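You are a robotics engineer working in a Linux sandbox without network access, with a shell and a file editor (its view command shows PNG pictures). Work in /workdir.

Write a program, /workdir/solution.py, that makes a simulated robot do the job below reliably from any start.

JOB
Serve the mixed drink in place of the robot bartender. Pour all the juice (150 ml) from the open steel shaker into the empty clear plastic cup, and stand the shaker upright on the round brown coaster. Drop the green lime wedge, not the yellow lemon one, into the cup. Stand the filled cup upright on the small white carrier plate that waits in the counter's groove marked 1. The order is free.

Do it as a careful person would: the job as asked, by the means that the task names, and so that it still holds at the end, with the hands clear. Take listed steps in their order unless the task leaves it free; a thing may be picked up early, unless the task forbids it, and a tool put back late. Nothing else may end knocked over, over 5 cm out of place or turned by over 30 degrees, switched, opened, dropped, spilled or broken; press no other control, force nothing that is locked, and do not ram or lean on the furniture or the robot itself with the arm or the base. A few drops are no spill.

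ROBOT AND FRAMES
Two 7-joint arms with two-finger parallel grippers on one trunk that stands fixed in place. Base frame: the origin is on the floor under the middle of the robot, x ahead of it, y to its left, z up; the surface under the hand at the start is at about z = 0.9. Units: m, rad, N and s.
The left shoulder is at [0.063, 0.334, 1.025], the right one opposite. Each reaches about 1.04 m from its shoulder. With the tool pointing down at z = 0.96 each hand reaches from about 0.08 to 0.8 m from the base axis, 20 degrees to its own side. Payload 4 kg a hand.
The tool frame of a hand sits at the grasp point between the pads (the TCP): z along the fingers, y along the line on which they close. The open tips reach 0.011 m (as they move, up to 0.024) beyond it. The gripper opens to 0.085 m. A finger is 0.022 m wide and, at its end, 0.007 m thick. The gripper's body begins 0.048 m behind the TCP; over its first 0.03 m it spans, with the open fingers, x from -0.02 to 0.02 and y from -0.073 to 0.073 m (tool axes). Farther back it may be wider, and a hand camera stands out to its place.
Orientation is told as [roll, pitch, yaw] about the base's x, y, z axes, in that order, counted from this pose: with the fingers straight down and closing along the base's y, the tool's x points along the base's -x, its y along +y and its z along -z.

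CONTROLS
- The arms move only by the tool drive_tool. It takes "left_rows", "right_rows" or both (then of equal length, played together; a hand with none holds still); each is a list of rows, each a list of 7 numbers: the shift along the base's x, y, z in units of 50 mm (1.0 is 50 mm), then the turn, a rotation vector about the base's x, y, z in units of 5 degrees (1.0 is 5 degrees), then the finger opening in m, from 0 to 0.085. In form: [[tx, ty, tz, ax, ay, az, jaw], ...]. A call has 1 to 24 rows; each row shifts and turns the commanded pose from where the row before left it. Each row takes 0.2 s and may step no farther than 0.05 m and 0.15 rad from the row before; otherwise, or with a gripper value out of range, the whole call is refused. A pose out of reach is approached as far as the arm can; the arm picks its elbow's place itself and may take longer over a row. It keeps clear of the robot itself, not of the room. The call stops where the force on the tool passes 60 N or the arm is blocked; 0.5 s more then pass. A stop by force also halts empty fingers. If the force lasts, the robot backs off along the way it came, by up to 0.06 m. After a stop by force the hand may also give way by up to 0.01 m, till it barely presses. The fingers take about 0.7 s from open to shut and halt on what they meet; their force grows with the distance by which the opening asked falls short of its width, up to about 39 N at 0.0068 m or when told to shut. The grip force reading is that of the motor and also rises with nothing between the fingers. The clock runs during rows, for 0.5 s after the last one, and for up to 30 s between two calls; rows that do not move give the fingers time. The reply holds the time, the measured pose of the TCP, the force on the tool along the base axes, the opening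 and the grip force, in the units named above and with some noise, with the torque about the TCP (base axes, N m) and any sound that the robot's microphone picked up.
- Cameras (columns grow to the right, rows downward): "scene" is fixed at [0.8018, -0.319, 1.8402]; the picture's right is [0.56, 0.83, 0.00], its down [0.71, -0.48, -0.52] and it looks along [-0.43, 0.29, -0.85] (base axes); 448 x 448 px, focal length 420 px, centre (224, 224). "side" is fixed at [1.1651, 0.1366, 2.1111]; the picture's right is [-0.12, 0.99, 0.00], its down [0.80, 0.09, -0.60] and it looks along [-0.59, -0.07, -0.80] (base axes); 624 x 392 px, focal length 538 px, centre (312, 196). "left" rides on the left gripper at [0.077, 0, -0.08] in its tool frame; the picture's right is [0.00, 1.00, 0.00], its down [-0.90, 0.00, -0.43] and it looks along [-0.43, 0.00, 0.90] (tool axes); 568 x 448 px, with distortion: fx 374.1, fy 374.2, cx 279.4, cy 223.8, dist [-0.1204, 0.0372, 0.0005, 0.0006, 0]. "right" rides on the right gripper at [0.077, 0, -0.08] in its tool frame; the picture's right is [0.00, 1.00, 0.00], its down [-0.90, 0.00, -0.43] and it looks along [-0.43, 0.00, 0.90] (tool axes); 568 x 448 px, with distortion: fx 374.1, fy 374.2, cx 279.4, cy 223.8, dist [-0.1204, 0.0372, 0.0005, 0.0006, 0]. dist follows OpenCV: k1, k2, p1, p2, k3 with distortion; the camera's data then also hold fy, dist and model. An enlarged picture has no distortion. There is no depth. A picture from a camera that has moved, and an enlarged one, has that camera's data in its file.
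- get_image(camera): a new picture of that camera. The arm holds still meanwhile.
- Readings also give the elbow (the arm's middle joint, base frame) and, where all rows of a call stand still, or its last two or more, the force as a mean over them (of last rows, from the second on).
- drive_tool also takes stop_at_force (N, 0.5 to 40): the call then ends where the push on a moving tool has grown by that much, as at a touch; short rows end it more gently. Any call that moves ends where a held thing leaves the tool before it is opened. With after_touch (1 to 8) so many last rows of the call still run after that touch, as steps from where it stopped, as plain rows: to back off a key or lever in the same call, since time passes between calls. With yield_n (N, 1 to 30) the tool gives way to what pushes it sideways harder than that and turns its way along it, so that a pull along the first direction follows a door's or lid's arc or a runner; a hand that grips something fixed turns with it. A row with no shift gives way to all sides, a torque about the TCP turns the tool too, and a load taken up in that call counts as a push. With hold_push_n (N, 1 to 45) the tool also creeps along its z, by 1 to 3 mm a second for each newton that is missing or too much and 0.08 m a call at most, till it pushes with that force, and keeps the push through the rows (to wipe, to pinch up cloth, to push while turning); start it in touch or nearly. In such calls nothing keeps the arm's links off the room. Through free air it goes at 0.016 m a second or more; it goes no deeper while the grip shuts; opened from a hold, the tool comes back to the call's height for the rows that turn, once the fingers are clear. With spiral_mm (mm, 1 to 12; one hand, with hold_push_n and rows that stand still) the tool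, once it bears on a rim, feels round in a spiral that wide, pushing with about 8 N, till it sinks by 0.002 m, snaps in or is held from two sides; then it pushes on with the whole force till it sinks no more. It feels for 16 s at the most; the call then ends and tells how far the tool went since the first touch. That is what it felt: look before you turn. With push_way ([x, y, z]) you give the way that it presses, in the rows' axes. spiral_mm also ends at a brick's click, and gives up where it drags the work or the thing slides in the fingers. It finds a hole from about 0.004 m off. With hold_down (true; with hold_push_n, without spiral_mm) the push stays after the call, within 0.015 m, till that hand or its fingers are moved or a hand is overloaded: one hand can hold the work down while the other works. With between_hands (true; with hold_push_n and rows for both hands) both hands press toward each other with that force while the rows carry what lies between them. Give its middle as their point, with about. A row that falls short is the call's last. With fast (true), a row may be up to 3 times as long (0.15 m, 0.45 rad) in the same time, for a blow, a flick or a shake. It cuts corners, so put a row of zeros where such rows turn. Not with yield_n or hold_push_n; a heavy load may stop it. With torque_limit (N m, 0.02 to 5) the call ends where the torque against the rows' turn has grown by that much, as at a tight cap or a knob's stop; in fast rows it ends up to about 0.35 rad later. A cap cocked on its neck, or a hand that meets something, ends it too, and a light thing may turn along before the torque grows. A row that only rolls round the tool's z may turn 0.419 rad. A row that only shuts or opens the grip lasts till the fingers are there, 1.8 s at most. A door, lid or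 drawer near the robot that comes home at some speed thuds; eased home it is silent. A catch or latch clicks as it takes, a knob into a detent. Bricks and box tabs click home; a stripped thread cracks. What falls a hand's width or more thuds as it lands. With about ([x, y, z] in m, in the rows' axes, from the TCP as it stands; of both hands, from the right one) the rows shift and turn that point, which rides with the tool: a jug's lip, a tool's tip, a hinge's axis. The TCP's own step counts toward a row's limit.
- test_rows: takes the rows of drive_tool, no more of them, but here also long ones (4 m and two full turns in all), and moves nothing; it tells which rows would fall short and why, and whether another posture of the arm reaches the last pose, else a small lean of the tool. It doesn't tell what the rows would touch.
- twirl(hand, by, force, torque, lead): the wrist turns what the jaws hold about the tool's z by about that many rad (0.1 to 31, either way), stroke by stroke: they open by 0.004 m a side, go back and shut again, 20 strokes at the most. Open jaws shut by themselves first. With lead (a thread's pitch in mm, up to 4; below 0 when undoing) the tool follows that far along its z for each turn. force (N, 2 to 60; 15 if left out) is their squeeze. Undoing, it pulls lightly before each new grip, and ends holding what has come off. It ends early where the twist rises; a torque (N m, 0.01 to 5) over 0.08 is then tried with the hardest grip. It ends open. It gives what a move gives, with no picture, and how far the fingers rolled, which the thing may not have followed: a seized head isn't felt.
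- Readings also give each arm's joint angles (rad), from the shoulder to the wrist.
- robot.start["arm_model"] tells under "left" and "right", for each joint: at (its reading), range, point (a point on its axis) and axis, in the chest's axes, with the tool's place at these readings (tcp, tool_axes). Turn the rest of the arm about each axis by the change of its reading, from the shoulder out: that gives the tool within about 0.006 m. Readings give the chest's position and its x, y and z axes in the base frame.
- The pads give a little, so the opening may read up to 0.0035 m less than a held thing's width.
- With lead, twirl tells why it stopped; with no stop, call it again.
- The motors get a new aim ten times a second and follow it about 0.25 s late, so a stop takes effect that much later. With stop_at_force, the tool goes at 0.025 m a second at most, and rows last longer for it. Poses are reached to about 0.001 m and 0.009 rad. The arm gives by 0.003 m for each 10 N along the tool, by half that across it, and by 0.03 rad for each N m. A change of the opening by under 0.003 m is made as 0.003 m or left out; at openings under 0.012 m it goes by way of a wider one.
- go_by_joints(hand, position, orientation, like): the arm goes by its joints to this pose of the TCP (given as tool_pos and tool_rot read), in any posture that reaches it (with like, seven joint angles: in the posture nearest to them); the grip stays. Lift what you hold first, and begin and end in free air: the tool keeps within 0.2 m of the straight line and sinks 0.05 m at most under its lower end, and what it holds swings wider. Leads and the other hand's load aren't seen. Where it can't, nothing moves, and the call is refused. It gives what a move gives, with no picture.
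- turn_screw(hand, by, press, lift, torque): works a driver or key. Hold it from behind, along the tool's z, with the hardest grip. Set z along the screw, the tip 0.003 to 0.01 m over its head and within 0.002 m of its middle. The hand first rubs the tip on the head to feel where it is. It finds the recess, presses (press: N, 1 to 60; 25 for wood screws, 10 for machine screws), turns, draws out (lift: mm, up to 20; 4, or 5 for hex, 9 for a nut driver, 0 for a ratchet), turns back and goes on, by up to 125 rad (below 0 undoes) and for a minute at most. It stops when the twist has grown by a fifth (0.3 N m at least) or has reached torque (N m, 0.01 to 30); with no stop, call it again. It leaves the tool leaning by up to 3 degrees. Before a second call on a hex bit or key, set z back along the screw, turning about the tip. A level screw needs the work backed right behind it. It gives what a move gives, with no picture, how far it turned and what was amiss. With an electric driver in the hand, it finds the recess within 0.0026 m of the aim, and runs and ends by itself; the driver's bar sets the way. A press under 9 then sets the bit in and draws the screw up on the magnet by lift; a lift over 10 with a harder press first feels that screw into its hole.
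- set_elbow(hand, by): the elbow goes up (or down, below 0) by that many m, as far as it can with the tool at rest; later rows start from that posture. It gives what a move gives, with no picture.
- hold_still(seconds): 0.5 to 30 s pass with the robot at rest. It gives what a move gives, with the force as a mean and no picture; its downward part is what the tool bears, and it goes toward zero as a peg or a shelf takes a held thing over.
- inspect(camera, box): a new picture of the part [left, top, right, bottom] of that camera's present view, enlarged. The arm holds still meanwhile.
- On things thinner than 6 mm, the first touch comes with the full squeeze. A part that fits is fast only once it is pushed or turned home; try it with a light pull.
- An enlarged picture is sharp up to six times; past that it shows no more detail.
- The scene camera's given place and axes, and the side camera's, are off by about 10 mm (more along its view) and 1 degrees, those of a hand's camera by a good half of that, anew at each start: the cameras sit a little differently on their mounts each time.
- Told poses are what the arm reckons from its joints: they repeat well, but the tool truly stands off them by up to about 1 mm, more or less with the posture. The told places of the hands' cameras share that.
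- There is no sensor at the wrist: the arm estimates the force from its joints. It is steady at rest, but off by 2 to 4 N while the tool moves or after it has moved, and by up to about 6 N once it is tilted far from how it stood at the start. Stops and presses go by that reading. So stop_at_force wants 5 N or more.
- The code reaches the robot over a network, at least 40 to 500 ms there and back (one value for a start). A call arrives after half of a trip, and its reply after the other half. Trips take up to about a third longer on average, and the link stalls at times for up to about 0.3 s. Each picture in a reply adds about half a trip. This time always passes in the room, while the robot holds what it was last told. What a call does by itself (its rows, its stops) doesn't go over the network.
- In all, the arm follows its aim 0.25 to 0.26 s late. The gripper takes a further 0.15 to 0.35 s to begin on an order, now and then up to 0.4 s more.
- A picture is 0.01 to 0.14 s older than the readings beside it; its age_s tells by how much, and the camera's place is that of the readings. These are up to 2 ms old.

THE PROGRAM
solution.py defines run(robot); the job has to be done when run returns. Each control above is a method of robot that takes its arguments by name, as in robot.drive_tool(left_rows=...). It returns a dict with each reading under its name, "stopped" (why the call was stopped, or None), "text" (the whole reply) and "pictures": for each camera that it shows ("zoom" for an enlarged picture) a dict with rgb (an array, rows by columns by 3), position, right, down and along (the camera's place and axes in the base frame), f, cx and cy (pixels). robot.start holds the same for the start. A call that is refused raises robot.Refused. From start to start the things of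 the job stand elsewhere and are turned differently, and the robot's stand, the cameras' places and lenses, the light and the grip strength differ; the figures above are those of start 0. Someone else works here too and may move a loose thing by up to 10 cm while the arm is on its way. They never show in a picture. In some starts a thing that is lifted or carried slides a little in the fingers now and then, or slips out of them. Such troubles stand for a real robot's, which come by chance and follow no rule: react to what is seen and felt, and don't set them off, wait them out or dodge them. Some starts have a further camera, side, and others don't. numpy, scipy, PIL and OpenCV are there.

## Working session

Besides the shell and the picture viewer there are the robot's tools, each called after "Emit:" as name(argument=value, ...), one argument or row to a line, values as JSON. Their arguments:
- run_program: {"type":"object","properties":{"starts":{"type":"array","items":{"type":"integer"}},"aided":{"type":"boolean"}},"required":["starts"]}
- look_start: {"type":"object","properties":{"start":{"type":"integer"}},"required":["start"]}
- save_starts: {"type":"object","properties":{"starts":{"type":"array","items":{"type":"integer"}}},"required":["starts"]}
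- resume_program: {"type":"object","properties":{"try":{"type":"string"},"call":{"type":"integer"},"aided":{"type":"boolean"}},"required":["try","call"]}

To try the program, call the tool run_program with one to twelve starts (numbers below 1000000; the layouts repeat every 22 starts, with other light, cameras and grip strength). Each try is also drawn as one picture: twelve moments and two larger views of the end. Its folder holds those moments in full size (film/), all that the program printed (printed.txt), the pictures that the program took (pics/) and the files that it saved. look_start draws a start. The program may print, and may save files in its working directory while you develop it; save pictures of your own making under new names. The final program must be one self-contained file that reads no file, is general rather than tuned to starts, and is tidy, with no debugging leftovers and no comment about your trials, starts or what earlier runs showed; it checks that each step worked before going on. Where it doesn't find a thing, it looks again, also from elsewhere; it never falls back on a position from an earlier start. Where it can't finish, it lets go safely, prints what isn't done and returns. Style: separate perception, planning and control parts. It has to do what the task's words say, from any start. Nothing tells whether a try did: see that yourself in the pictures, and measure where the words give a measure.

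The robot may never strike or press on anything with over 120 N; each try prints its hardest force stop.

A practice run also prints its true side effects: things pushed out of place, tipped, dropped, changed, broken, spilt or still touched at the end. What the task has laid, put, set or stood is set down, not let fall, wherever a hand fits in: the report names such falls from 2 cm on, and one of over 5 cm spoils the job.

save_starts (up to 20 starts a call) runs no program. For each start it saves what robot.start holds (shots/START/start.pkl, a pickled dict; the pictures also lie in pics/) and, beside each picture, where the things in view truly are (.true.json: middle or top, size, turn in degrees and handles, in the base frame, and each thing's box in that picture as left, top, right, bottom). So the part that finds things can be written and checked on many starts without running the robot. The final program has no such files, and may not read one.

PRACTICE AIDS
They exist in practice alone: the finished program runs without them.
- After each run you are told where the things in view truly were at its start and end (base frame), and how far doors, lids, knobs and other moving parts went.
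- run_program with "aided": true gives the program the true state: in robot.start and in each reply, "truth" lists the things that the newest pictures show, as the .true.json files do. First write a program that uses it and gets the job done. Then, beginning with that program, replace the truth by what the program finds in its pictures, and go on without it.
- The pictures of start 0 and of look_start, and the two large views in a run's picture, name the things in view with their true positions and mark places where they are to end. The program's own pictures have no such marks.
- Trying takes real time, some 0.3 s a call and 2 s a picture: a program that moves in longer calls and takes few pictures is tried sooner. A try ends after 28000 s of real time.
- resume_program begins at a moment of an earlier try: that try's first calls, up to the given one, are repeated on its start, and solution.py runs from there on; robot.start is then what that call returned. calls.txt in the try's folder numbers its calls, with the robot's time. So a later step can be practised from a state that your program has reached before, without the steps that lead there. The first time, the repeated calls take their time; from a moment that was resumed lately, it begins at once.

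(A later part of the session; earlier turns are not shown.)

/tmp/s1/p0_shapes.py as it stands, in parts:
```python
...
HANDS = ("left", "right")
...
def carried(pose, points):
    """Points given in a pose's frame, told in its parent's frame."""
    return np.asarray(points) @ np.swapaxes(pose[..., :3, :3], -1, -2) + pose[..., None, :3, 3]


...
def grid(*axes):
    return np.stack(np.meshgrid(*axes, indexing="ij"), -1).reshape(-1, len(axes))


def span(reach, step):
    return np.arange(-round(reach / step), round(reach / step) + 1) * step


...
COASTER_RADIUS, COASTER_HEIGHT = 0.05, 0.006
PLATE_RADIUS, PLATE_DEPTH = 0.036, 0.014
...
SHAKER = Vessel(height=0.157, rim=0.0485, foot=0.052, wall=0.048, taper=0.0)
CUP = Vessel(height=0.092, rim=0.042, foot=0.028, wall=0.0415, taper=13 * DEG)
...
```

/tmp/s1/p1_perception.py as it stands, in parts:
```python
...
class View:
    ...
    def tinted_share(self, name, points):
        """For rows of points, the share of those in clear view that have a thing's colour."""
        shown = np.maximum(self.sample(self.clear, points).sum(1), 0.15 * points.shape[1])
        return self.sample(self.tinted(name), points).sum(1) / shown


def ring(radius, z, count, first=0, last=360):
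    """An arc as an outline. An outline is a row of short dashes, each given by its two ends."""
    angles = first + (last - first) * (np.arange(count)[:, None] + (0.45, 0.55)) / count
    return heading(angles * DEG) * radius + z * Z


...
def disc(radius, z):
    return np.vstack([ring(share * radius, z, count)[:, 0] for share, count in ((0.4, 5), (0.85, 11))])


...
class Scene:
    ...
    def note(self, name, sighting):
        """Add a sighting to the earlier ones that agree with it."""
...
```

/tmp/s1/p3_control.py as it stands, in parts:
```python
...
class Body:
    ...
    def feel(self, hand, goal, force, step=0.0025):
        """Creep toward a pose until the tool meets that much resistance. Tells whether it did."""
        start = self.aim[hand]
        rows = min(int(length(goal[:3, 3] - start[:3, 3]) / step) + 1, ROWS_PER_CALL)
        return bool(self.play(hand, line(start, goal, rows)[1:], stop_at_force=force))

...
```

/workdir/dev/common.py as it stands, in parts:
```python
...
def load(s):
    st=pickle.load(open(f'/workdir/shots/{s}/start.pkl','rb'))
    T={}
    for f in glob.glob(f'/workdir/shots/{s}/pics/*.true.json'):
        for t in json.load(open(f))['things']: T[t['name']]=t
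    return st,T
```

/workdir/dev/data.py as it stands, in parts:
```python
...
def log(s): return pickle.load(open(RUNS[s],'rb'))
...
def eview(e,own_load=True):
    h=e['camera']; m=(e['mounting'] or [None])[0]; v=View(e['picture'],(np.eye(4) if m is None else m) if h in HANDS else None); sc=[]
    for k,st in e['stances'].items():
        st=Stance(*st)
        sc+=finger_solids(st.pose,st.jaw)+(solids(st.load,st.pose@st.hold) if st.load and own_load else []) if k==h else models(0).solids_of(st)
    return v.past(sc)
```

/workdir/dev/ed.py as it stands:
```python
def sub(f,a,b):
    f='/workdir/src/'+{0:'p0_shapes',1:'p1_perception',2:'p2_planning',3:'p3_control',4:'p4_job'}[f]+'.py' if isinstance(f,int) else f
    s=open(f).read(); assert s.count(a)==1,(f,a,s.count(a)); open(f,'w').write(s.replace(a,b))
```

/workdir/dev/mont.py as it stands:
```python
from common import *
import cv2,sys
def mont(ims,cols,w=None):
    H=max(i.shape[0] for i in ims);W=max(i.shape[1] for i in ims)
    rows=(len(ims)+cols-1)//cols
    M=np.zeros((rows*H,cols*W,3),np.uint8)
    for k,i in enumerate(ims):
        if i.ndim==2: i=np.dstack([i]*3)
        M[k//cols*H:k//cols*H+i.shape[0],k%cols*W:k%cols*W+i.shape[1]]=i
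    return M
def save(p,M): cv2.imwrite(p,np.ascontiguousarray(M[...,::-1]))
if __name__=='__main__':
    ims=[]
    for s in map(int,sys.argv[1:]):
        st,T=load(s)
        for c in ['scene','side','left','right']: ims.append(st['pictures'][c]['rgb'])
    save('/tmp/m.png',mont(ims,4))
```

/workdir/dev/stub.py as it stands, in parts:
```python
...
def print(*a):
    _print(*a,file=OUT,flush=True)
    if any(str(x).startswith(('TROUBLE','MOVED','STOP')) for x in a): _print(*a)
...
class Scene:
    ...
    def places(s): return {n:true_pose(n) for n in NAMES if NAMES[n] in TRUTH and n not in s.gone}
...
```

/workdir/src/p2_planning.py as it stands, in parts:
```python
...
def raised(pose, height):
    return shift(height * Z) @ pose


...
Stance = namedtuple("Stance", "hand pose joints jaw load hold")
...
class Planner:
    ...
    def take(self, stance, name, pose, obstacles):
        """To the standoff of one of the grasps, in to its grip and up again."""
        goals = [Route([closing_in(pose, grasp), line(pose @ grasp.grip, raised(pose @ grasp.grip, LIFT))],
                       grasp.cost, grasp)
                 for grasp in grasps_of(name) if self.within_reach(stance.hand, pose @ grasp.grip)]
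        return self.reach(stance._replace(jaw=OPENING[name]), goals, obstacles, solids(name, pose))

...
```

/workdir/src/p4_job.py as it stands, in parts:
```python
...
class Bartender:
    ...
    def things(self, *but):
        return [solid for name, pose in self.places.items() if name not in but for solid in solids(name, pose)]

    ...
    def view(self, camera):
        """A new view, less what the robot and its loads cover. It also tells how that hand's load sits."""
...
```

```bash
cd /workdir; cat src/p0_shapes.py; cat dev/build.sh; cat dev/overlay.py
```

```text
"""Serve a mixed drink: lime into the cup, juice into the cup, shaker onto the coaster, cup onto the carrier.

Shaker and cup are wider than the gripper, so each is pinched by its wall at the rim.
The parts of this file: geometry and shapes, perception, planning, control, and the job itself.
"""
from collections import namedtuple
from copy import copy
from itertools import product

import cv2
import numpy as np
from scipy import ndimage
from scipy.spatial.transform import Rotation

# ======================================================================================================
# Geometry and shapes
# ======================================================================================================

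DEG = np.pi / 180
X, Y, Z = np.eye(3)
HANDS = ("left", "right")
SIDE = {"left": 1, "right": -1}
OTHER = {"left": "right", "right": "left"}


def frame(rotation=np.eye(3), position=(0, 0, 0)):
    """A pose as a 4 x 4 matrix, or a stack of them."""
    rotation, position = np.asarray(rotation, float), np.asarray(position, float)
    pose = np.zeros(np.broadcast_shapes(rotation.shape[:-2], position.shape[:-1]) + (4, 4))
    pose[..., :3, :3], pose[..., :3, 3], pose[..., 3, 3] = rotation, position, 1
    return pose


def shift(vector):
    return frame(position=vector)


def turn(axis, angle):
    return frame(Rotation.from_rotvec(np.multiply.outer(angle, axis)).as_matrix())


def inverse(pose):
    return np.linalg.inv(pose)


def carried(pose, points):
    """Points given in a pose's frame, told in its parent's frame."""
    return np.asarray(points) @ np.swapaxes(pose[..., :3, :3], -1, -2) + pose[..., None, :3, 3]


def turn_between(first, second):
    return Rotation.from_matrix(second[..., :3, :3] @ np.swapaxes(first[..., :3, :3], -1, -2)).as_rotvec()


def heading(angle):
    return np.stack([np.cos(angle), np.sin(angle), np.zeros_like(angle, float)], -1)


def bearing(vector):
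    return np.arctan2(vector[1], vector[0])


def length(vectors):
    return np.linalg.norm(vectors, axis=-1)


def unit(vectors):
    return vectors / np.maximum(length(vectors), 1e-12)[..., None]


def wrapped(angle):
    return (angle + np.pi) % (2 * np.pi) - np.pi


def grid(*axes):
    return np.stack(np.meshgrid(*axes, indexing="ij"), -1).reshape(-1, len(axes))


def span(reach, step):
    return np.arange(-round(reach / step), round(reach / step) + 1) * step


def eased(share):
    return share * share * (3 - 2 * share)


def apart(first, second):
    """The level distance between two poses."""
    return length(first[:2, 3] - second[:2, 3])


def change(first, second):
    """How far a thing of a hand's size moves between two poses, by shift and turn together."""
    return length(first[:3, 3] - second[:3, 3]) + 0.05 * length(turn_between(first, second))


def tilt_of(pose):
    return np.arccos(np.clip(pose[2, 2], -1, 1))


# Every thing's frame has its origin in the middle of its foot and z up. The shaker's x points to the hinge
# of its lid, a wedge's x runs along it, and the plate's x runs up the groove, toward the carrier's guard.
COUNTER_Z = 0.9
COASTER_RADIUS, COASTER_HEIGHT = 0.05, 0.006
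PLATE_RADIUS, PLATE_DEPTH = 0.036, 0.014
WEDGES, WEDGE_HEIGHT = ("lime", "lemon"), 0.02
Vessel = namedtuple("Vessel", "height rim foot wall taper")
SHAKER = Vessel(height=0.157, rim=0.0485, foot=0.052, wall=0.048, taper=0.0)
CUP = Vessel(height=0.092, rim=0.042, foot=0.028, wall=0.0415, taper=13 * DEG)
VESSELS = {"shaker": SHAKER, "cup": CUP}
LID = shift([0.062, 0, 0.215]) @ turn(Y, 95 * DEG)
LID_RADIUS = 0.053
CLIP = turn(Z, 218 * DEG) @ shift([0.054, 0, 0.125]) @ turn(Y, 50 * DEG)
CLIP_LENGTH = 0.05

FINGERS_DOWN = frame(np.diag([-1.0, 1.0, -1.0]))
FINGERTIP = 0.024
WRIST = 0.309
HAND_CAMERA = np.array([0.077, 0, -0.08])
JAW_OPEN = 0.085


Cylinder = namedtuple("Cylinder", "start end radius")


def rod(pose, low, high, radius):
    return Cylinder(*carried(pose, [low * Z, high * Z]), radius)


def solids(name, pose):
    """Cylinders that cover a thing."""
    if name == "shaker":
        lid, tab = pose @ LID, pose @ LID @ turn(Y, -90 * DEG)
        return [rod(pose, 0, SHAKER.height + 0.005, 0.055), rod(pose @ shift(0.05 * X), 0.06, SHAKER.height, 0.02),
                rod(lid, -0.015, 0.012, LID_RADIUS + 0.004), rod(tab, LID_RADIUS, LID_RADIUS + 0.018, 0.014),
                rod(pose @ CLIP, 0, CLIP_LENGTH, 0.016)]
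    if name == "cup":
        return [rod(pose, 0, CUP.height, CUP.rim + 0.003)]
    if name in WEDGES:
        return [rod(pose @ shift(0.01 * Z) @ turn(Y, 90 * DEG), -0.03, 0.03, 0.014)]
    return []


def finger_solids(tool, width):
    """Cylinders that cover the fingers and their links."""
    pad, tip = width / 2, FINGERTIP - 0.13 * width
    parts = [((pad + 0.003, tip), (pad + 0.003, -0.03), 0.0135), ((pad + 0.012, tip - 0.02), (pad + 0.016, -0.04), 0.016),
             ((pad + 0.012, -0.03), (0.06, -0.065), 0.02)]
    return [Cylinder(*carried(tool, [(0, side * y, z) for y, z in ends]), radius)
            for *ends, radius in parts for side in (-1, 1)]
cd /workdir; cat src/p[0-4]*.py > solution.py; [ "$1" = final ] || cat dev/overlay.py >> solution.py
python3 -c "import ast;ast.parse(open('solution.py').read())"; python3 -m pyflakes solution.py 2>/dev/null | head


import pickle,time,inspect as _insp,traceback
np.set_printoptions(precision=3,suppress=True,linewidth=200)
NAMES={'shaker':'left steel shaker','cup':'clear plastic cup','coaster':'coaster','lime':'lime wedge','lemon':'lemon wedge','plate':'first lane plate'}
TRUTH={}; LOG=[]; OUT=open('out.txt','w'); N=[0]; B=[None]
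def say(*a):
    print(N[0],*a,file=OUT,flush=True)
    if str(a[0]).isupper(): print(N[0],*a)
def where(): return '/'.join(f.function for f in _insp.stack()[2:9] if f.function in vars(Bartender) and f.function not in('view','look','travel'))
def true_pose(n,T=TRUTH):
    t=T[NAMES[n]]
    if n=='plate': return shift(t['top'])@turn(Z,-0.13)
    P=shift([*t['centre'][:2],t['foot_top_z'][0]])@turn(Z,(0 if n in('cup','coaster') else t['yaw']+(90 if n=='shaker' else 0))*DEG)
    return P@shift(-0.006*X) if n=='shaker' else P
def wrap(cls,name):
    def deco(f):
        old=getattr(cls,name); setattr(cls,name,lambda s,*a,**k:f(old,s,*a,**k))
    return deco
@wrap(Body,'call')
def _(old,s,c,**a):
    N[0]+=1; r=old(s,c,**a)
    if c=='get_image':
      for t in r.get('truth') or []:
        o=TRUTH.get(t['name']); n=[k for k in NAMES if NAMES[k]==t['name']]
        if o and n and 'centre' in t and n[0] in B[0].places and length(np.subtract(o['centre'],t['centre']))>0.006 and abs(o['centre'][2]-t['centre'][2])<0.002: say('MOVED',n[0],o['centre'],t['centre'],o['yaw'],t['yaw'])
        TRUTH[t['name']]=t
    if r['stopped']: say('stop' if 'as much as was asked' in r['stopped'] else 'STOP',r['stopped'][:70])
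    if c=='go_by_joints': say('untwist',a['hand'],r[a['hand']+'_joint angles'],r['time_s'])
    if r.get('heard'): say('HEARD',r['heard'])
    if c=='test_rows' and ('would fall' in r['text'] or N[0]<2): say('test',where(),r['text'][:260])
    if c=='drive_tool' and 'short' in r['text']: say('SHORT',[l for l in r['text'].split('\n') if 'short' in l])
    return r
@wrap(Bartender,'view')
def _(old,s,camera):
    try: return old(s,camera)
    finally:
        R=s.body.readings
        LOG.append(dict(camera=camera,picture=R['pictures'][camera],truth=dict(TRUTH),fresh=[t['name'] for t in R.get('truth',[])],tag=where(),n=N[0],places=dict(s.places),mounting=s.mountings.get(camera),grips={h:l.grasp.grip for h,l in s.loads.items()},stances={h:tuple(s.stance(h)._replace(pose=s.body.pose(h))) for h in HANDS}))
        if camera in s.loads and s.loads[camera].name!='lime':
            l=s.loads[camera]; n=l.name; P=s.body.pose(camera); W=P@l.hold; d=l.hold@l.grasp.grip; x=''
            if NAMES[n] in LOG[-1]['fresh']:
                t=TRUTH[NAMES[n]]; c=carried(W,[{'shaker':(0.006,0,0.082),'cup':(0,0,0.0465)}[n]])[0]; x=f"err {np.round(1000*(t['centre']-c)@P[:3,:3])} true tilt {t['tilt']}"
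            say('held',n,'slide',round(d[2,3]*1e3),'swing',round(turn_between(np.eye(4),d)[1]/DEG),'tilt',round(tilt_of(W)/DEG),x,s.body.width(camera))
@wrap(Bartender,'travel')
def _(old,s,hand,plans):
    say('travel',hand,where(),len(plans),[round(float(p.cost),1) for p in plans[:2]]); p=old(s,hand,plans)
    if not p: say('NOWAY',hand,where())
    return p
@wrap(Scene,'note')
def _(old,s,n,sg):
    b=s.places.get(n); old(s,n,sg); P=s.places[n]; x=''
    if NAMES[n] in TRUTH: T=true_pose(n); x=f'err {np.round(1000*(P-T)[:2,3],1)} {round(wrapped(bearing(P[:3,0])-bearing(T[:3,0]))/DEG)}'
    say(('JUMP' if apart(b,P)>0.025 else 'jump') if b is not None and change(b,P)>UNMOVED else 'note',n,P[:3,3],round(bearing(P[:3,0])/DEG),round(sg.spread*1e3,1),len(s.sightings[n]),x)
@wrap(Scene,'doubt')
def _(old,s,n): say('DOUBT',n,where()); old(s,n)
@wrap(Bartender,'__init__')
def _(old,s,robot): old(s,robot); B[0]=s
_attempt=attempt
def attempt(*a):
    t=_attempt(*a)
    if t and 'not poured yet' not in str(t): say('TROUBLE',t)
    return t
_run=run
def run(robot):
    TRUTH.update({t['name']:t for t in robot.start.get('truth',[])}); t0=time.time()
    try: _run(robot)
    finally: pickle.dump(LOG,open('log.pkl','wb')); say('real',round(time.time()-t0),'cpu',round(time.process_time()))
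```

View /workdir/runs/021_start107/film.png

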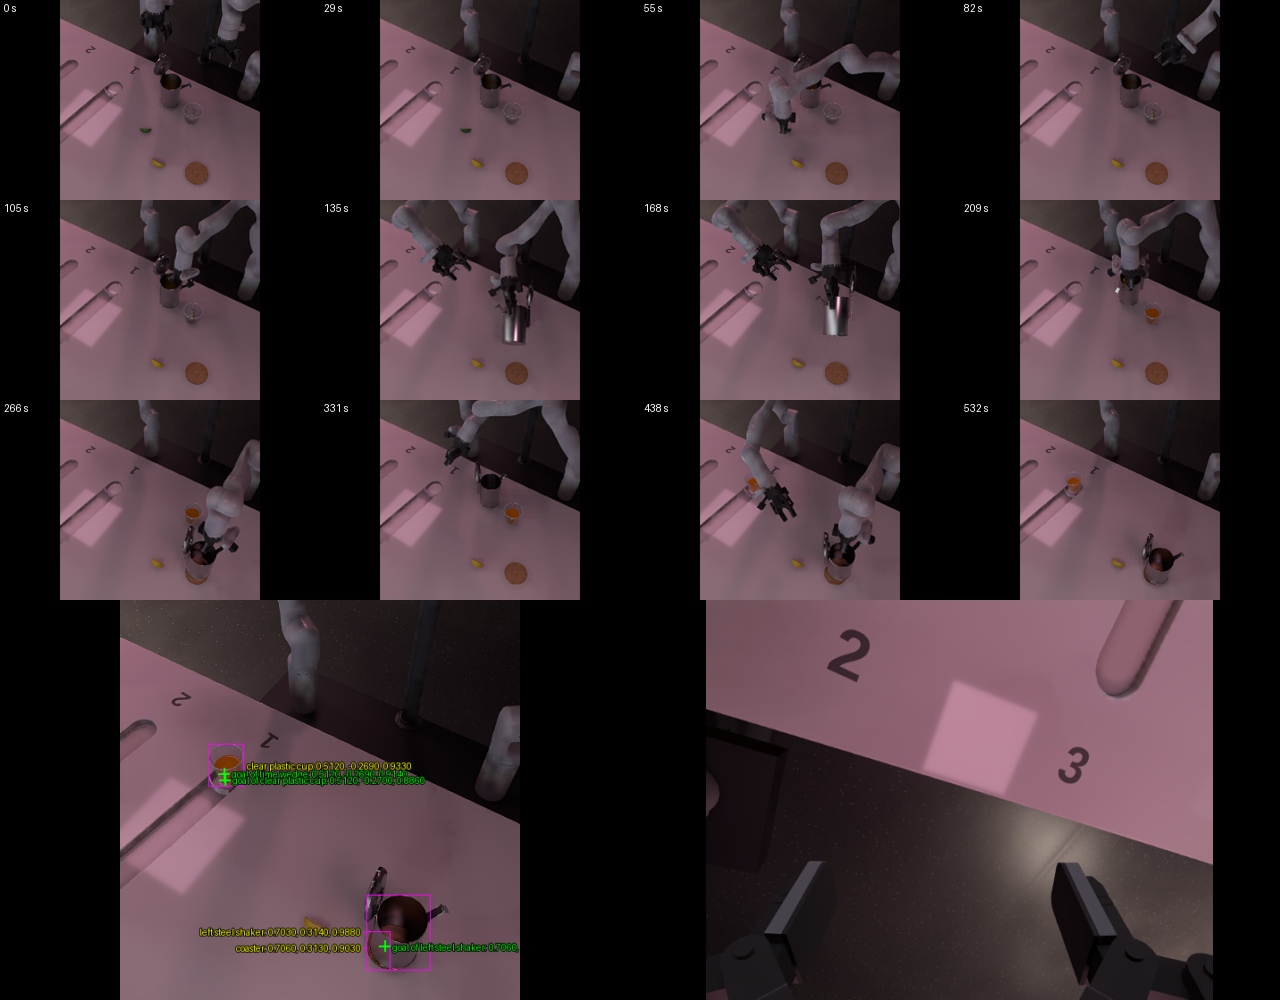

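```bash
cd /workdir/dev; cat > /tmp/e.py <<'E'
from ed import sub
sub(4,'''            touched = body.feel(hand, raised(down, -0.01), 6)
''','''            touched = body.feel(hand, raised(down, -0.014), 6)
''')
sub(4,'''stands[2, 3] < goal[2, 3] + 0.006''','''stands[2, 3] < goal[2, 3] + 0.011''')
E
PYTHONPATH=. python3 /tmp/e.py; cd ..; awk 'length>120{print FILENAME":"FNR": "length": "$0}' src/*.py; cat dev/ed.py; sed -n 1,200p dev/data.py | head -60
```

```text
src/p0_shapes.py:147: 122:     parts = [((pad + 0.003, tip), (pad + 0.003, -0.03), 0.0135), ((pad + 0.012, tip - 0.02), (pad + 0.016, -0.04), 0.016),
src/p1_perception.py:234: 121:     return view.tinted_share("lime", carried(tool, grid(span(0.02, 0.004), span(0.004, 0.004), [0.014]))[None])[0] > 0.15
src/p1_perception.py:240: 121:     rims = {"shaker": [ring(SHAKER.rim + 0.001, 0.1565, 60)], "cup": [ring(CUP.rim, 0.091, 48), ring(0.0405, 0.077, 30)]}
src/p1_perception.py:287: 127:                                "cup": ("plate", 0.015, -PLATE_DEPTH), "lime": ("cup", CUP.foot, 0.008)}.get(name, (None, 0, 0))
src/p4_job.py:244: 121:                 for pour in self.planner.pour(loaded, self.places["cup"], take.note.spout, self.things(name, "cup"))[:1]:
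def sub(f,a,b):
    f='/workdir/src/'+{0:'p0_shapes',1:'p1_perception',2:'p2_planning',3:'p3_control',4:'p4_job'}[f]+'.py' if isinstance(f,int) else f
    s=open(f).read(); assert s.count(a)==1,(f,a,s.count(a)); open(f,'w').write(s.replace(a,b))
import pickle,glob,numpy as np,cv2,sys,time
np.set_printoptions(precision=3,suppress=True,linewidth=200)
import os; exec(os.environ.get("V",""))
for f in ('p0_shapes','p1_perception','p2_planning'):
    try: exec(compile(open(f'/workdir/src/{f}.py').read(),f,'exec'))
    except FileNotFoundError: pass
from mont import mont,save
NAMES={'shaker':'left steel shaker','cup':'clear plastic cup','coaster':'coaster','lime':'lime wedge','lemon':'lemon wedge','plate':'first lane plate'}
def true_pose(n,T):
    t=T[NAMES[n]]
    if n=='plate': return shift(t['top'])@turn(Z,-0.13)
    P=shift([*t['centre'][:2],t['foot_top_z'][0]])@turn(Z,(0 if n=='cup' else t['yaw']+(90 if n=='shaker' else 0))*DEG)
    return P@shift(-0.006*X) if n=='shaker' else P
RUNS={}
for f in sorted(glob.glob('/workdir/runs/01[123]_start*/log.pkl')): RUNS[int(f.split('start')[1].split('/')[0])]=f
def log(s): return pickle.load(open(RUNS[s],'rb'))
def bright(im,g=0.7): return (255*(im/255.)**g).astype(np.uint8)
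_PL={}
def models(s):
    if s not in _PL: _PL[s]=Planner(pickle.load(open(f'/workdir/shots/{s}/start.pkl','rb')))
    return _PL[s]
MOUNT=pickle.load(open('/workdir/dev/mount.pkl','rb'))
def view_of(s,e,own_load=True):
    h=e['camera']; v=View(e['picture'],MOUNT.get((s,h))); sc=[]
    for k,st in e['stances'].items():
        st=Stance(*st)
        if st.load=='shaker': st=st._replace(hold=st.hold)
        sc+=finger_solids(st.pose,st.jaw)+(solids(st.load,st.pose@st.hold) if st.load and own_load else []) if k==h else models(s).solids_of(st)
    return v.past(sc)
def draw(v,items,g=.7):
    im=bright(np.clip(v.rgb,0,255),g); im=(im*(0.6+0.4*v.clear[...,None])).astype(np.uint8)
    for P,o,c in items:
        for p in v.pixels(carried(P,o.mean(1))).round().astype(int): cv2.circle(im,tuple(p.tolist()),1,c,-1)
    return im
def rlog(run): return pickle.load(open(f'/workdir/runs/{run}/log.pkl','rb'))
def eview(e,own_load=True):
    h=e['camera']; m=(e['mounting'] or [None])[0]; v=View(e['picture'],(np.eye(4) if m is None else m) if h in HANDS else None); sc=[]
    for k,st in e['stances'].items():
        st=Stance(*st)
        sc+=finger_solids(st.pose,st.jaw)+(solids(st.load,st.pose@st.hold) if st.load and own_load else []) if k==h else models(0).solids_of(st)
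    return v.past(sc)
```

```bash
cd /workdir; wc -l /tmp/mock1.txt; awk '{print $2}' /tmp/mock1.txt | sort | uniq -c; grep -v " ok " /tmp/mock1.txt | cut -c1-600; sed -n 1,200p dev/mock.py
```

```text
110 /tmp/mock1.txt
    110 ok
"""python3 mock.py FIRST LAST [jitter]: kinematic runs on perturbed layouts"""
import sys,os,glob,json,pickle,time,traceback,inspect,collections
os.environ['OMP_NUM_THREADS']=os.environ['OPENBLAS_NUM_THREADS']='1'
for f in sorted(glob.glob(os.environ.get('SRC','/workdir/src')+'/p[0-4]*.py')): exec(compile(open(f).read(),f,'exec'))
np.set_printoptions(precision=2,suppress=True,linewidth=200)
NAMES={'shaker':'left steel shaker','cup':'clear plastic cup','coaster':'coaster','lime':'lime wedge','lemon':'lemon wedge','plate':'first lane plate'}
RAD={'shaker':.07,'cup':.05,'coaster':.055,'lime':.03,'lemon':.03,'plate':.06}
def layout(s):
    T={}
    for k in (s,s+22):
      for f in glob.glob(f'/workdir/shots/{k}/pics/*.true.json'):
        d=json.load(open(f)); d=d if isinstance(d,list) else d.get('things') or d.get('truth')
        for t in d: T[t['name']]=t
    P={}
    for n,N in NAMES.items():
        if N not in T: continue
        t=T[N]
        P[n]=shift(t['top'])@turn(Z,-.13) if n=='plate' else shift([*t['centre'][:2],.9])@turn(Z,(0 if n in('cup','coaster') else t['yaw']+(90 if n=='shaker' else 0))*DEG)
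    return P
def free(P,n,Q): return Q[0,3]>0.21+0.13*max(Q[1,3],0)-0.0 and Q[0,3]<0.72 and all(apart(Q,p)>RAD[n]+RAD[m]+.005 for m,p in P.items() if m!=n)
class Fake:
    class Refused(Exception): pass
    def __init__(s,seed,jit):
        s.rng=rng=np.random.default_rng(seed); s.start=pickle.load(open(f'/workdir/shots/{seed%22}/start.pkl','rb')); s.P=P=layout(seed%22)
        s.mover=None
        if seed>=22:
            for n in P:
                for _ in range(50*(n!='plate')):
                    Q=shift([*rng.uniform(-jit,jit,2),0])@P[n]@turn(Z,rng.uniform(-3.14,3.14)*(n not in('cup','coaster')))
                    if free(P,n,Q): P[n]=Q; break
            s.mover=rng.choice(['shaker','cup','lime','coaster',None])
        s.P0=dict(P); pl=Planner(s.start); s.m=pl.models; s.q={h:np.array(s.start[h+'_joint angles']) for h in HANDS}
        s.T={h:s.m[h].forward(s.q[h][None])[0][0] for h in HANDS}; s.w={h:.085 for h in HANDS}; s.held={}; s.t=0; s.n=0; s.ev=[]
        s.start.update(s.reply())
    def reply(s,stopped=None):
        r={'stopped':stopped}; s.n+=1
        for h in HANDS:
            r.update({h+'_tool_pos':s.T[h][:3,3],h+'_tool_rot':Rotation.from_matrix((s.T[h]@FINGERS_DOWN)[:3,:3]).as_euler('xyz'),h+'_joint angles':s.q[h],h+'_width':s.w[h],h+'_gripper_force':20*(h in s.held)})
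        return r
    def go(s,h,q,T,row):
        G=frame(Rotation.from_rotvec(np.array(row[3:6])*5*DEG).as_matrix()@T[:3,:3],T[:3,3]+.05*np.array(row[:3]))
        for g in line(T,G)[1:]: q,_,miss=s.m[h].step(q[None],g[None]); q=q[0]
        return q,G,miss[0]>.004 or (q<s.m[h].low-.01).any() or (q>s.m[h].high+.01).any()
    def test_rows(s,**a):
        (k,rows),=a.items(); h=k[:-5]; q,T=s.q[h],s.T[h]; s.t+=.4
        for row in rows:
            q,T,bad=s.go(h,q,T,row)
            if bad: s.ev.append('test-short'); return {'stopped':None,h+' hand would fall short':1}
        return {'stopped':None}
    def drive_tool(s,stop_at_force=None,**a):
        (k,rows),=a.items(); h=k[:-5]; s.t+=.9
        assert len(rows)<=24
        for row in rows:
            assert length(np.array(row[:3]))<=1 and length(np.array(row[3:6]))*5*DEG<=.15
            q,T,bad=s.go(h,s.q[h],s.T[h],row); s.t+=.2
            if bad: s.ev.append(f'SHORT {where()} {q}'); return s.reply()
            s.q[h],s.T[h]=q,T
            if h in s.held:
                n,H,w=s.held[h]; s.P[n]=T@H
                floor=.9+(.006 if n=='shaker' and apart(s.P[n],s.P['coaster'])<.05 else -.014 if apart(s.P[n],s.P['plate'])<.02 else 0)
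                if row[6]>w+.003:
                    del s.held[h]; s.w[h]=row[6]; s.P[n]=shift([*s.P[n][:2,3],floor])@turn(Z,bearing(s.P[n][:3,0]))
                elif stop_at_force and s.P[n][2,3]<floor: return s.reply('force')
            else:
                s.w[h]=row[6]
                if row[6]==0:
                    n=min(('shaker','cup','lime'),key=lambda n:length(s.P[n][:3,3]+{'shaker':.13,'cup':.09,'lime':.02}[n]*Z-T[:3,3]))
                    s.w[h]=.021 if n=='lime' else .005; s.held[h]=(n,inverse(T)@s.P[n],s.w[h])
            n=s.mover
            if n and s.t>45 and n not in [x[0] for x in s.held.values()] and length(T[:3,3]-s.P[n][:3,3]-(n=='shaker')*.08*Z)<.3:
                s.mover=None
                for _ in range(30):
                    Q=shift(s.rng.uniform(.05,.1)*heading(s.rng.uniform(0,6.28)))@s.P[n]
                    inside=apart(s.P['lime'],s.P['cup'])<.03
                    if n=='lime' and inside: break
                    if free({k:v for k,v in s.P.items() if k!='lime' or not inside},n,Q):
                        if inside and n=='cup': s.P['lime']=Q
                        s.P[n]=s.P0[n]=Q; break
        return s.reply()
    def go_by_joints(s,hand,position,orientation,like):
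        s.q[hand]=np.array(like); s.T[hand]=s.m[hand].forward(s.q[hand][None])[0][0]; s.t+=8; s.ev.append('u'); return s.reply()
    def hold_still(s,seconds): s.t+=seconds; return s.reply()
def where(): return '/'.join(f.function for f in inspect.stack(0)[1:12] if f.function in vars(Bartender) and f.function not in('view','look','travel','find_way'))
R=[None]
def sight(sc,n):
    r=R[0]; P=r.P[n]; sc.note(n,Sighting(P[:2,3]+r.rng.normal(0,.0015,2),.002,np.cos(YAWS-bearing(P[:3,0])-r.rng.normal(0,DEG))*(n not in('cup','coaster'))))
Bartender.view=lambda s,c:c
def search(sc,views):
    for n in sc.THINGS:
        if sc.sightings.get(n)==[] and n in R[0].P: sight(sc,n)
def track(sc,h):
    seen=set(); r=R[0]
    for n in filter(sc.knows,sc.THINGS):
        p=carried(inverse(r.T[h]),[r.P[n][:3,3]+{'shaker':.15,'cup':.08}.get(n,0)*Z])[0]-HAND_CAMERA; d=p@[-.43,0,.9]
        if 0<d<.55 and abs(p[1])<.85*d and abs(p@[-.9,0,-.43])<.62*d and not(n=='cup' and r.held.get(h,[0])[0]=='shaker'): sight(sc,n); seen.add(n)
    return seen
Scene.search,Scene.track=search,track
shows_juice=lambda *a:True
_t=Bartender.travel
def travel(s,h,plans):
    p=_t(s,h,plans)
    if not p: R[0].ev.append(f'noway {h} {where()}')
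    elif p.cost>5 and 'examine' not in where() and 'watch' not in where(): R[0].ev.append(f'cost{p.cost:.0f} {h} {where()}')
    if os.environ.get('V'): print(h,where(),len(plans),p and round(p.cost,1),R[0].q[h],dict(WHY)); WHY.clear()
    return p
Bartender.travel=travel
_a=attempt
def attempt(*a):
    t=_a(*a)
    if t and 'not poured yet' not in str(t): R[0].ev.append(f'TROUBLE {t}')
    return t
_d=Scene.doubt
Scene.doubt=lambda s,n:(R[0].ev.append(f'doubt {n} {where()}'),_d(s,n))
if os.environ.get('V'):
    import why; why.instrument(globals())
def one(seed):
    R[0]=r=Fake(seed,JIT); t0=time.time()
    try: run(r)
    except Exception: traceback.print_exc()
    ok=apart(r.P['shaker'],r.P['coaster'])<.01 and apart(r.P['cup'],r.P['plate'])<.01 and apart(r.P['lime'],r.P0['lime'])>.03
    ev=dict(collections.Counter(r.ev))
    print(seed,'ok' if ok else 'FAIL',round(r.t),f'cpu{time.time()-t0:.0f}',ev or '','' if set(ev)<={'u'} else {n:(*np.round(p[:2,3],2).tolist(),round(bearing(p[:3,0])/DEG)) for n,p in r.P0.items() if n!='plate'},flush=True)
JIT=float(os.environ.get('JIT',.04))
if __name__=='__main__':
    import multiprocessing as mp
    seeds=eval(sys.argv[1])
    if len(seeds)==1: one(seeds[0])
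    else: mp.Pool(2).map(one,seeds,1)
```

```bash
cd /workdir/dev; cat > /tmp/e.py <<'E'
from ed import sub
sub(0,'''    parts = [((pad + 0.003, tip), (pad + 0.003, -0.03), 0.0135), ((pad + 0.012, tip - 0.02), (pad + 0.016, -0.04), 0.016),
''','''    parts = [((pad + 0.003, tip), (pad + 0.003, -0.03), 0.0135),
             ((pad + 0.012, tip - 0.02), (pad + 0.016, -0.04), 0.016),
''')
sub(0,'''JAW_OPEN = 0.085


Cylinder''','''JAW_OPEN = 0.085

Cylinder''')
sub(1,'''    return view.tinted_share("lime", carried(tool, grid(span(0.02, 0.004), span(0.004, 0.004), [0.014]))[None])[0] > 0.15
''','''    between_tips = carried(tool, grid(span(0.02, 0.004), span(0.004, 0.004), [0.014]))
    return view.tinted_share("lime", between_tips[None])[0] > 0.15
''')
sub(1,'''    rims = {"shaker": [ring(SHAKER.rim + 0.001, 0.1565, 60)], "cup": [ring(CUP.rim, 0.091, 48), ring(0.0405, 0.077, 30)]}
''','''    rims = {"shaker": [ring(SHAKER.rim + 0.001, 0.1565, 60)],
            "cup": [ring(CUP.rim, 0.091, 48), ring(0.0405, 0.077, 30)]}
''')
sub(1,'''        base, reach, height = {"shaker": ("coaster", COASTER_RADIUS, COASTER_HEIGHT),
                               "cup": ("plate", 0.015, -PLATE_DEPTH), "lime": ("cup", CUP.foot, 0.008)}.get(name, (None, 0, 0))
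''','''        base, reach, height = self.BASES.get(name, (None, 0, 0))
''')
sub(1,'''    SURE, FAIR = 0.6, 0.45
''','''    SURE, FAIR = 0.6, 0.45
    # What a thing may stand on, how near to its middle, and how far above the counter it is then.
    BASES = {"shaker": ("coaster", COASTER_RADIUS, COASTER_HEIGHT), "cup": ("plate", 0.015, -PLATE_DEPTH),
             "lime": ("cup", CUP.foot, 0.008)}
''')
sub(4,'''                for pour in self.planner.pour(loaded, self.places["cup"], take.note.spout, self.things(name, "cup"))[:1]:
''','''                pours = self.planner.pour(loaded, self.places["cup"], take.note.spout, self.things(name, "cup"))
                for pour in pours[:1]:
''')
E
PYTHONPATH=. python3 /tmp/e.py; cd ..; awk 'length>120{print FILENAME":"FNR": "length": "$0}' src/*.py
cat > /tmp/j.py <<'E'
import sys; sys.path.insert(0,'/workdir/dev')
from data import *
for f in sorted(glob.glob('/workdir/runs/02[01]_*/log.pkl')):
    L=pickle.load(open(f,'rb')); out=[]; pre=[]
    idx=[i for i,e in enumerate(L) if e['tag']=='pour']
    for i,e in enumerate(L):
        if 'cup' not in e['places']: continue
        held=Stance(*e['stances'].get(e['camera'],(0,)*6)).load if e['camera'] in HANDS else None
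        if e['tag'] in('pour','examine/pour') and not held or i<idx[0]:
            v=eview(e); s=v.tinted_share("juice", carried(e['places']['cup'], disc(0.028, 0.045))[None])[0]
            (pre if i<idx[0] else out).append((e['camera'][:2],round(float(s),2)))
    print(f.split('/')[3],'before max',max(s for _,s in pre),'after',out)
E
python3 /tmp/j.py
```

```text
020_start10 before max 0.0 after [('ri', 0.64)]
020_start11 before max 0.0 after [('ri', 0.0), ('sc', 0.27)]
020_start12 before max 0.0 after [('ri', 0.74)]
020_start3 before max 0.0 after [('ri', 0.25)]
020_start4 before max 0.0 after [('ri', 0.4)]
020_start5 before max 0.0 after [('ri', 0.31)]
020_start8 before max 0.0 after [('ri', 0.39)]
020_start9 before max 0.0 after [('ri', 0.42)]
021_start101 before max 0.0 after [('ri', 0.51)]
021_start102 before max 0.0 after [('ri', 0.52)]
021_start103 before max 0.0 after [('ri', 0.42)]
021_start104 before max 0.0 after [('ri', 0.37)]
021_start105 before max 0.0 after [('ri', 0.33)]
021_start106 before max 0.0 after [('ri', 0.25)]
021_start107 before max 0.0 after [('ri', 0.19), ('sc', 0.0), ('si', 0.0), ('ri', 0.63)]
021_start108 before max 0.0 after [('ri', 0.67)]
021_start109 before max 0.0 after [('ri', 0.17), ('sc', 0.37)]
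021_start110 before max 0.0 after [('ri', 0.48)]
021_start111 before max 0.0 after [('ri', 0.06), ('sc', 0.5)]
021_start112 before max 0.0 after [('ri', 0.0), ('sc', 0.28)]
```

```bash
cd /workdir/dev; python3 -c "
from ed import sub
sub(1,'disc(0.028, 0.045))[None])[0] > 0.25','disc(0.028, 0.045))[None])[0] > 0.1')"; sh build.sh final; cd ..; wc -l solution.py; grep -n "open(\|truth\|pickle" solution.py; pkill -f mock.py; awk '{print $2}' /tmp/mock1.txt | sort | uniq -c
```

```text
1335 solution.py
    112 ok
```

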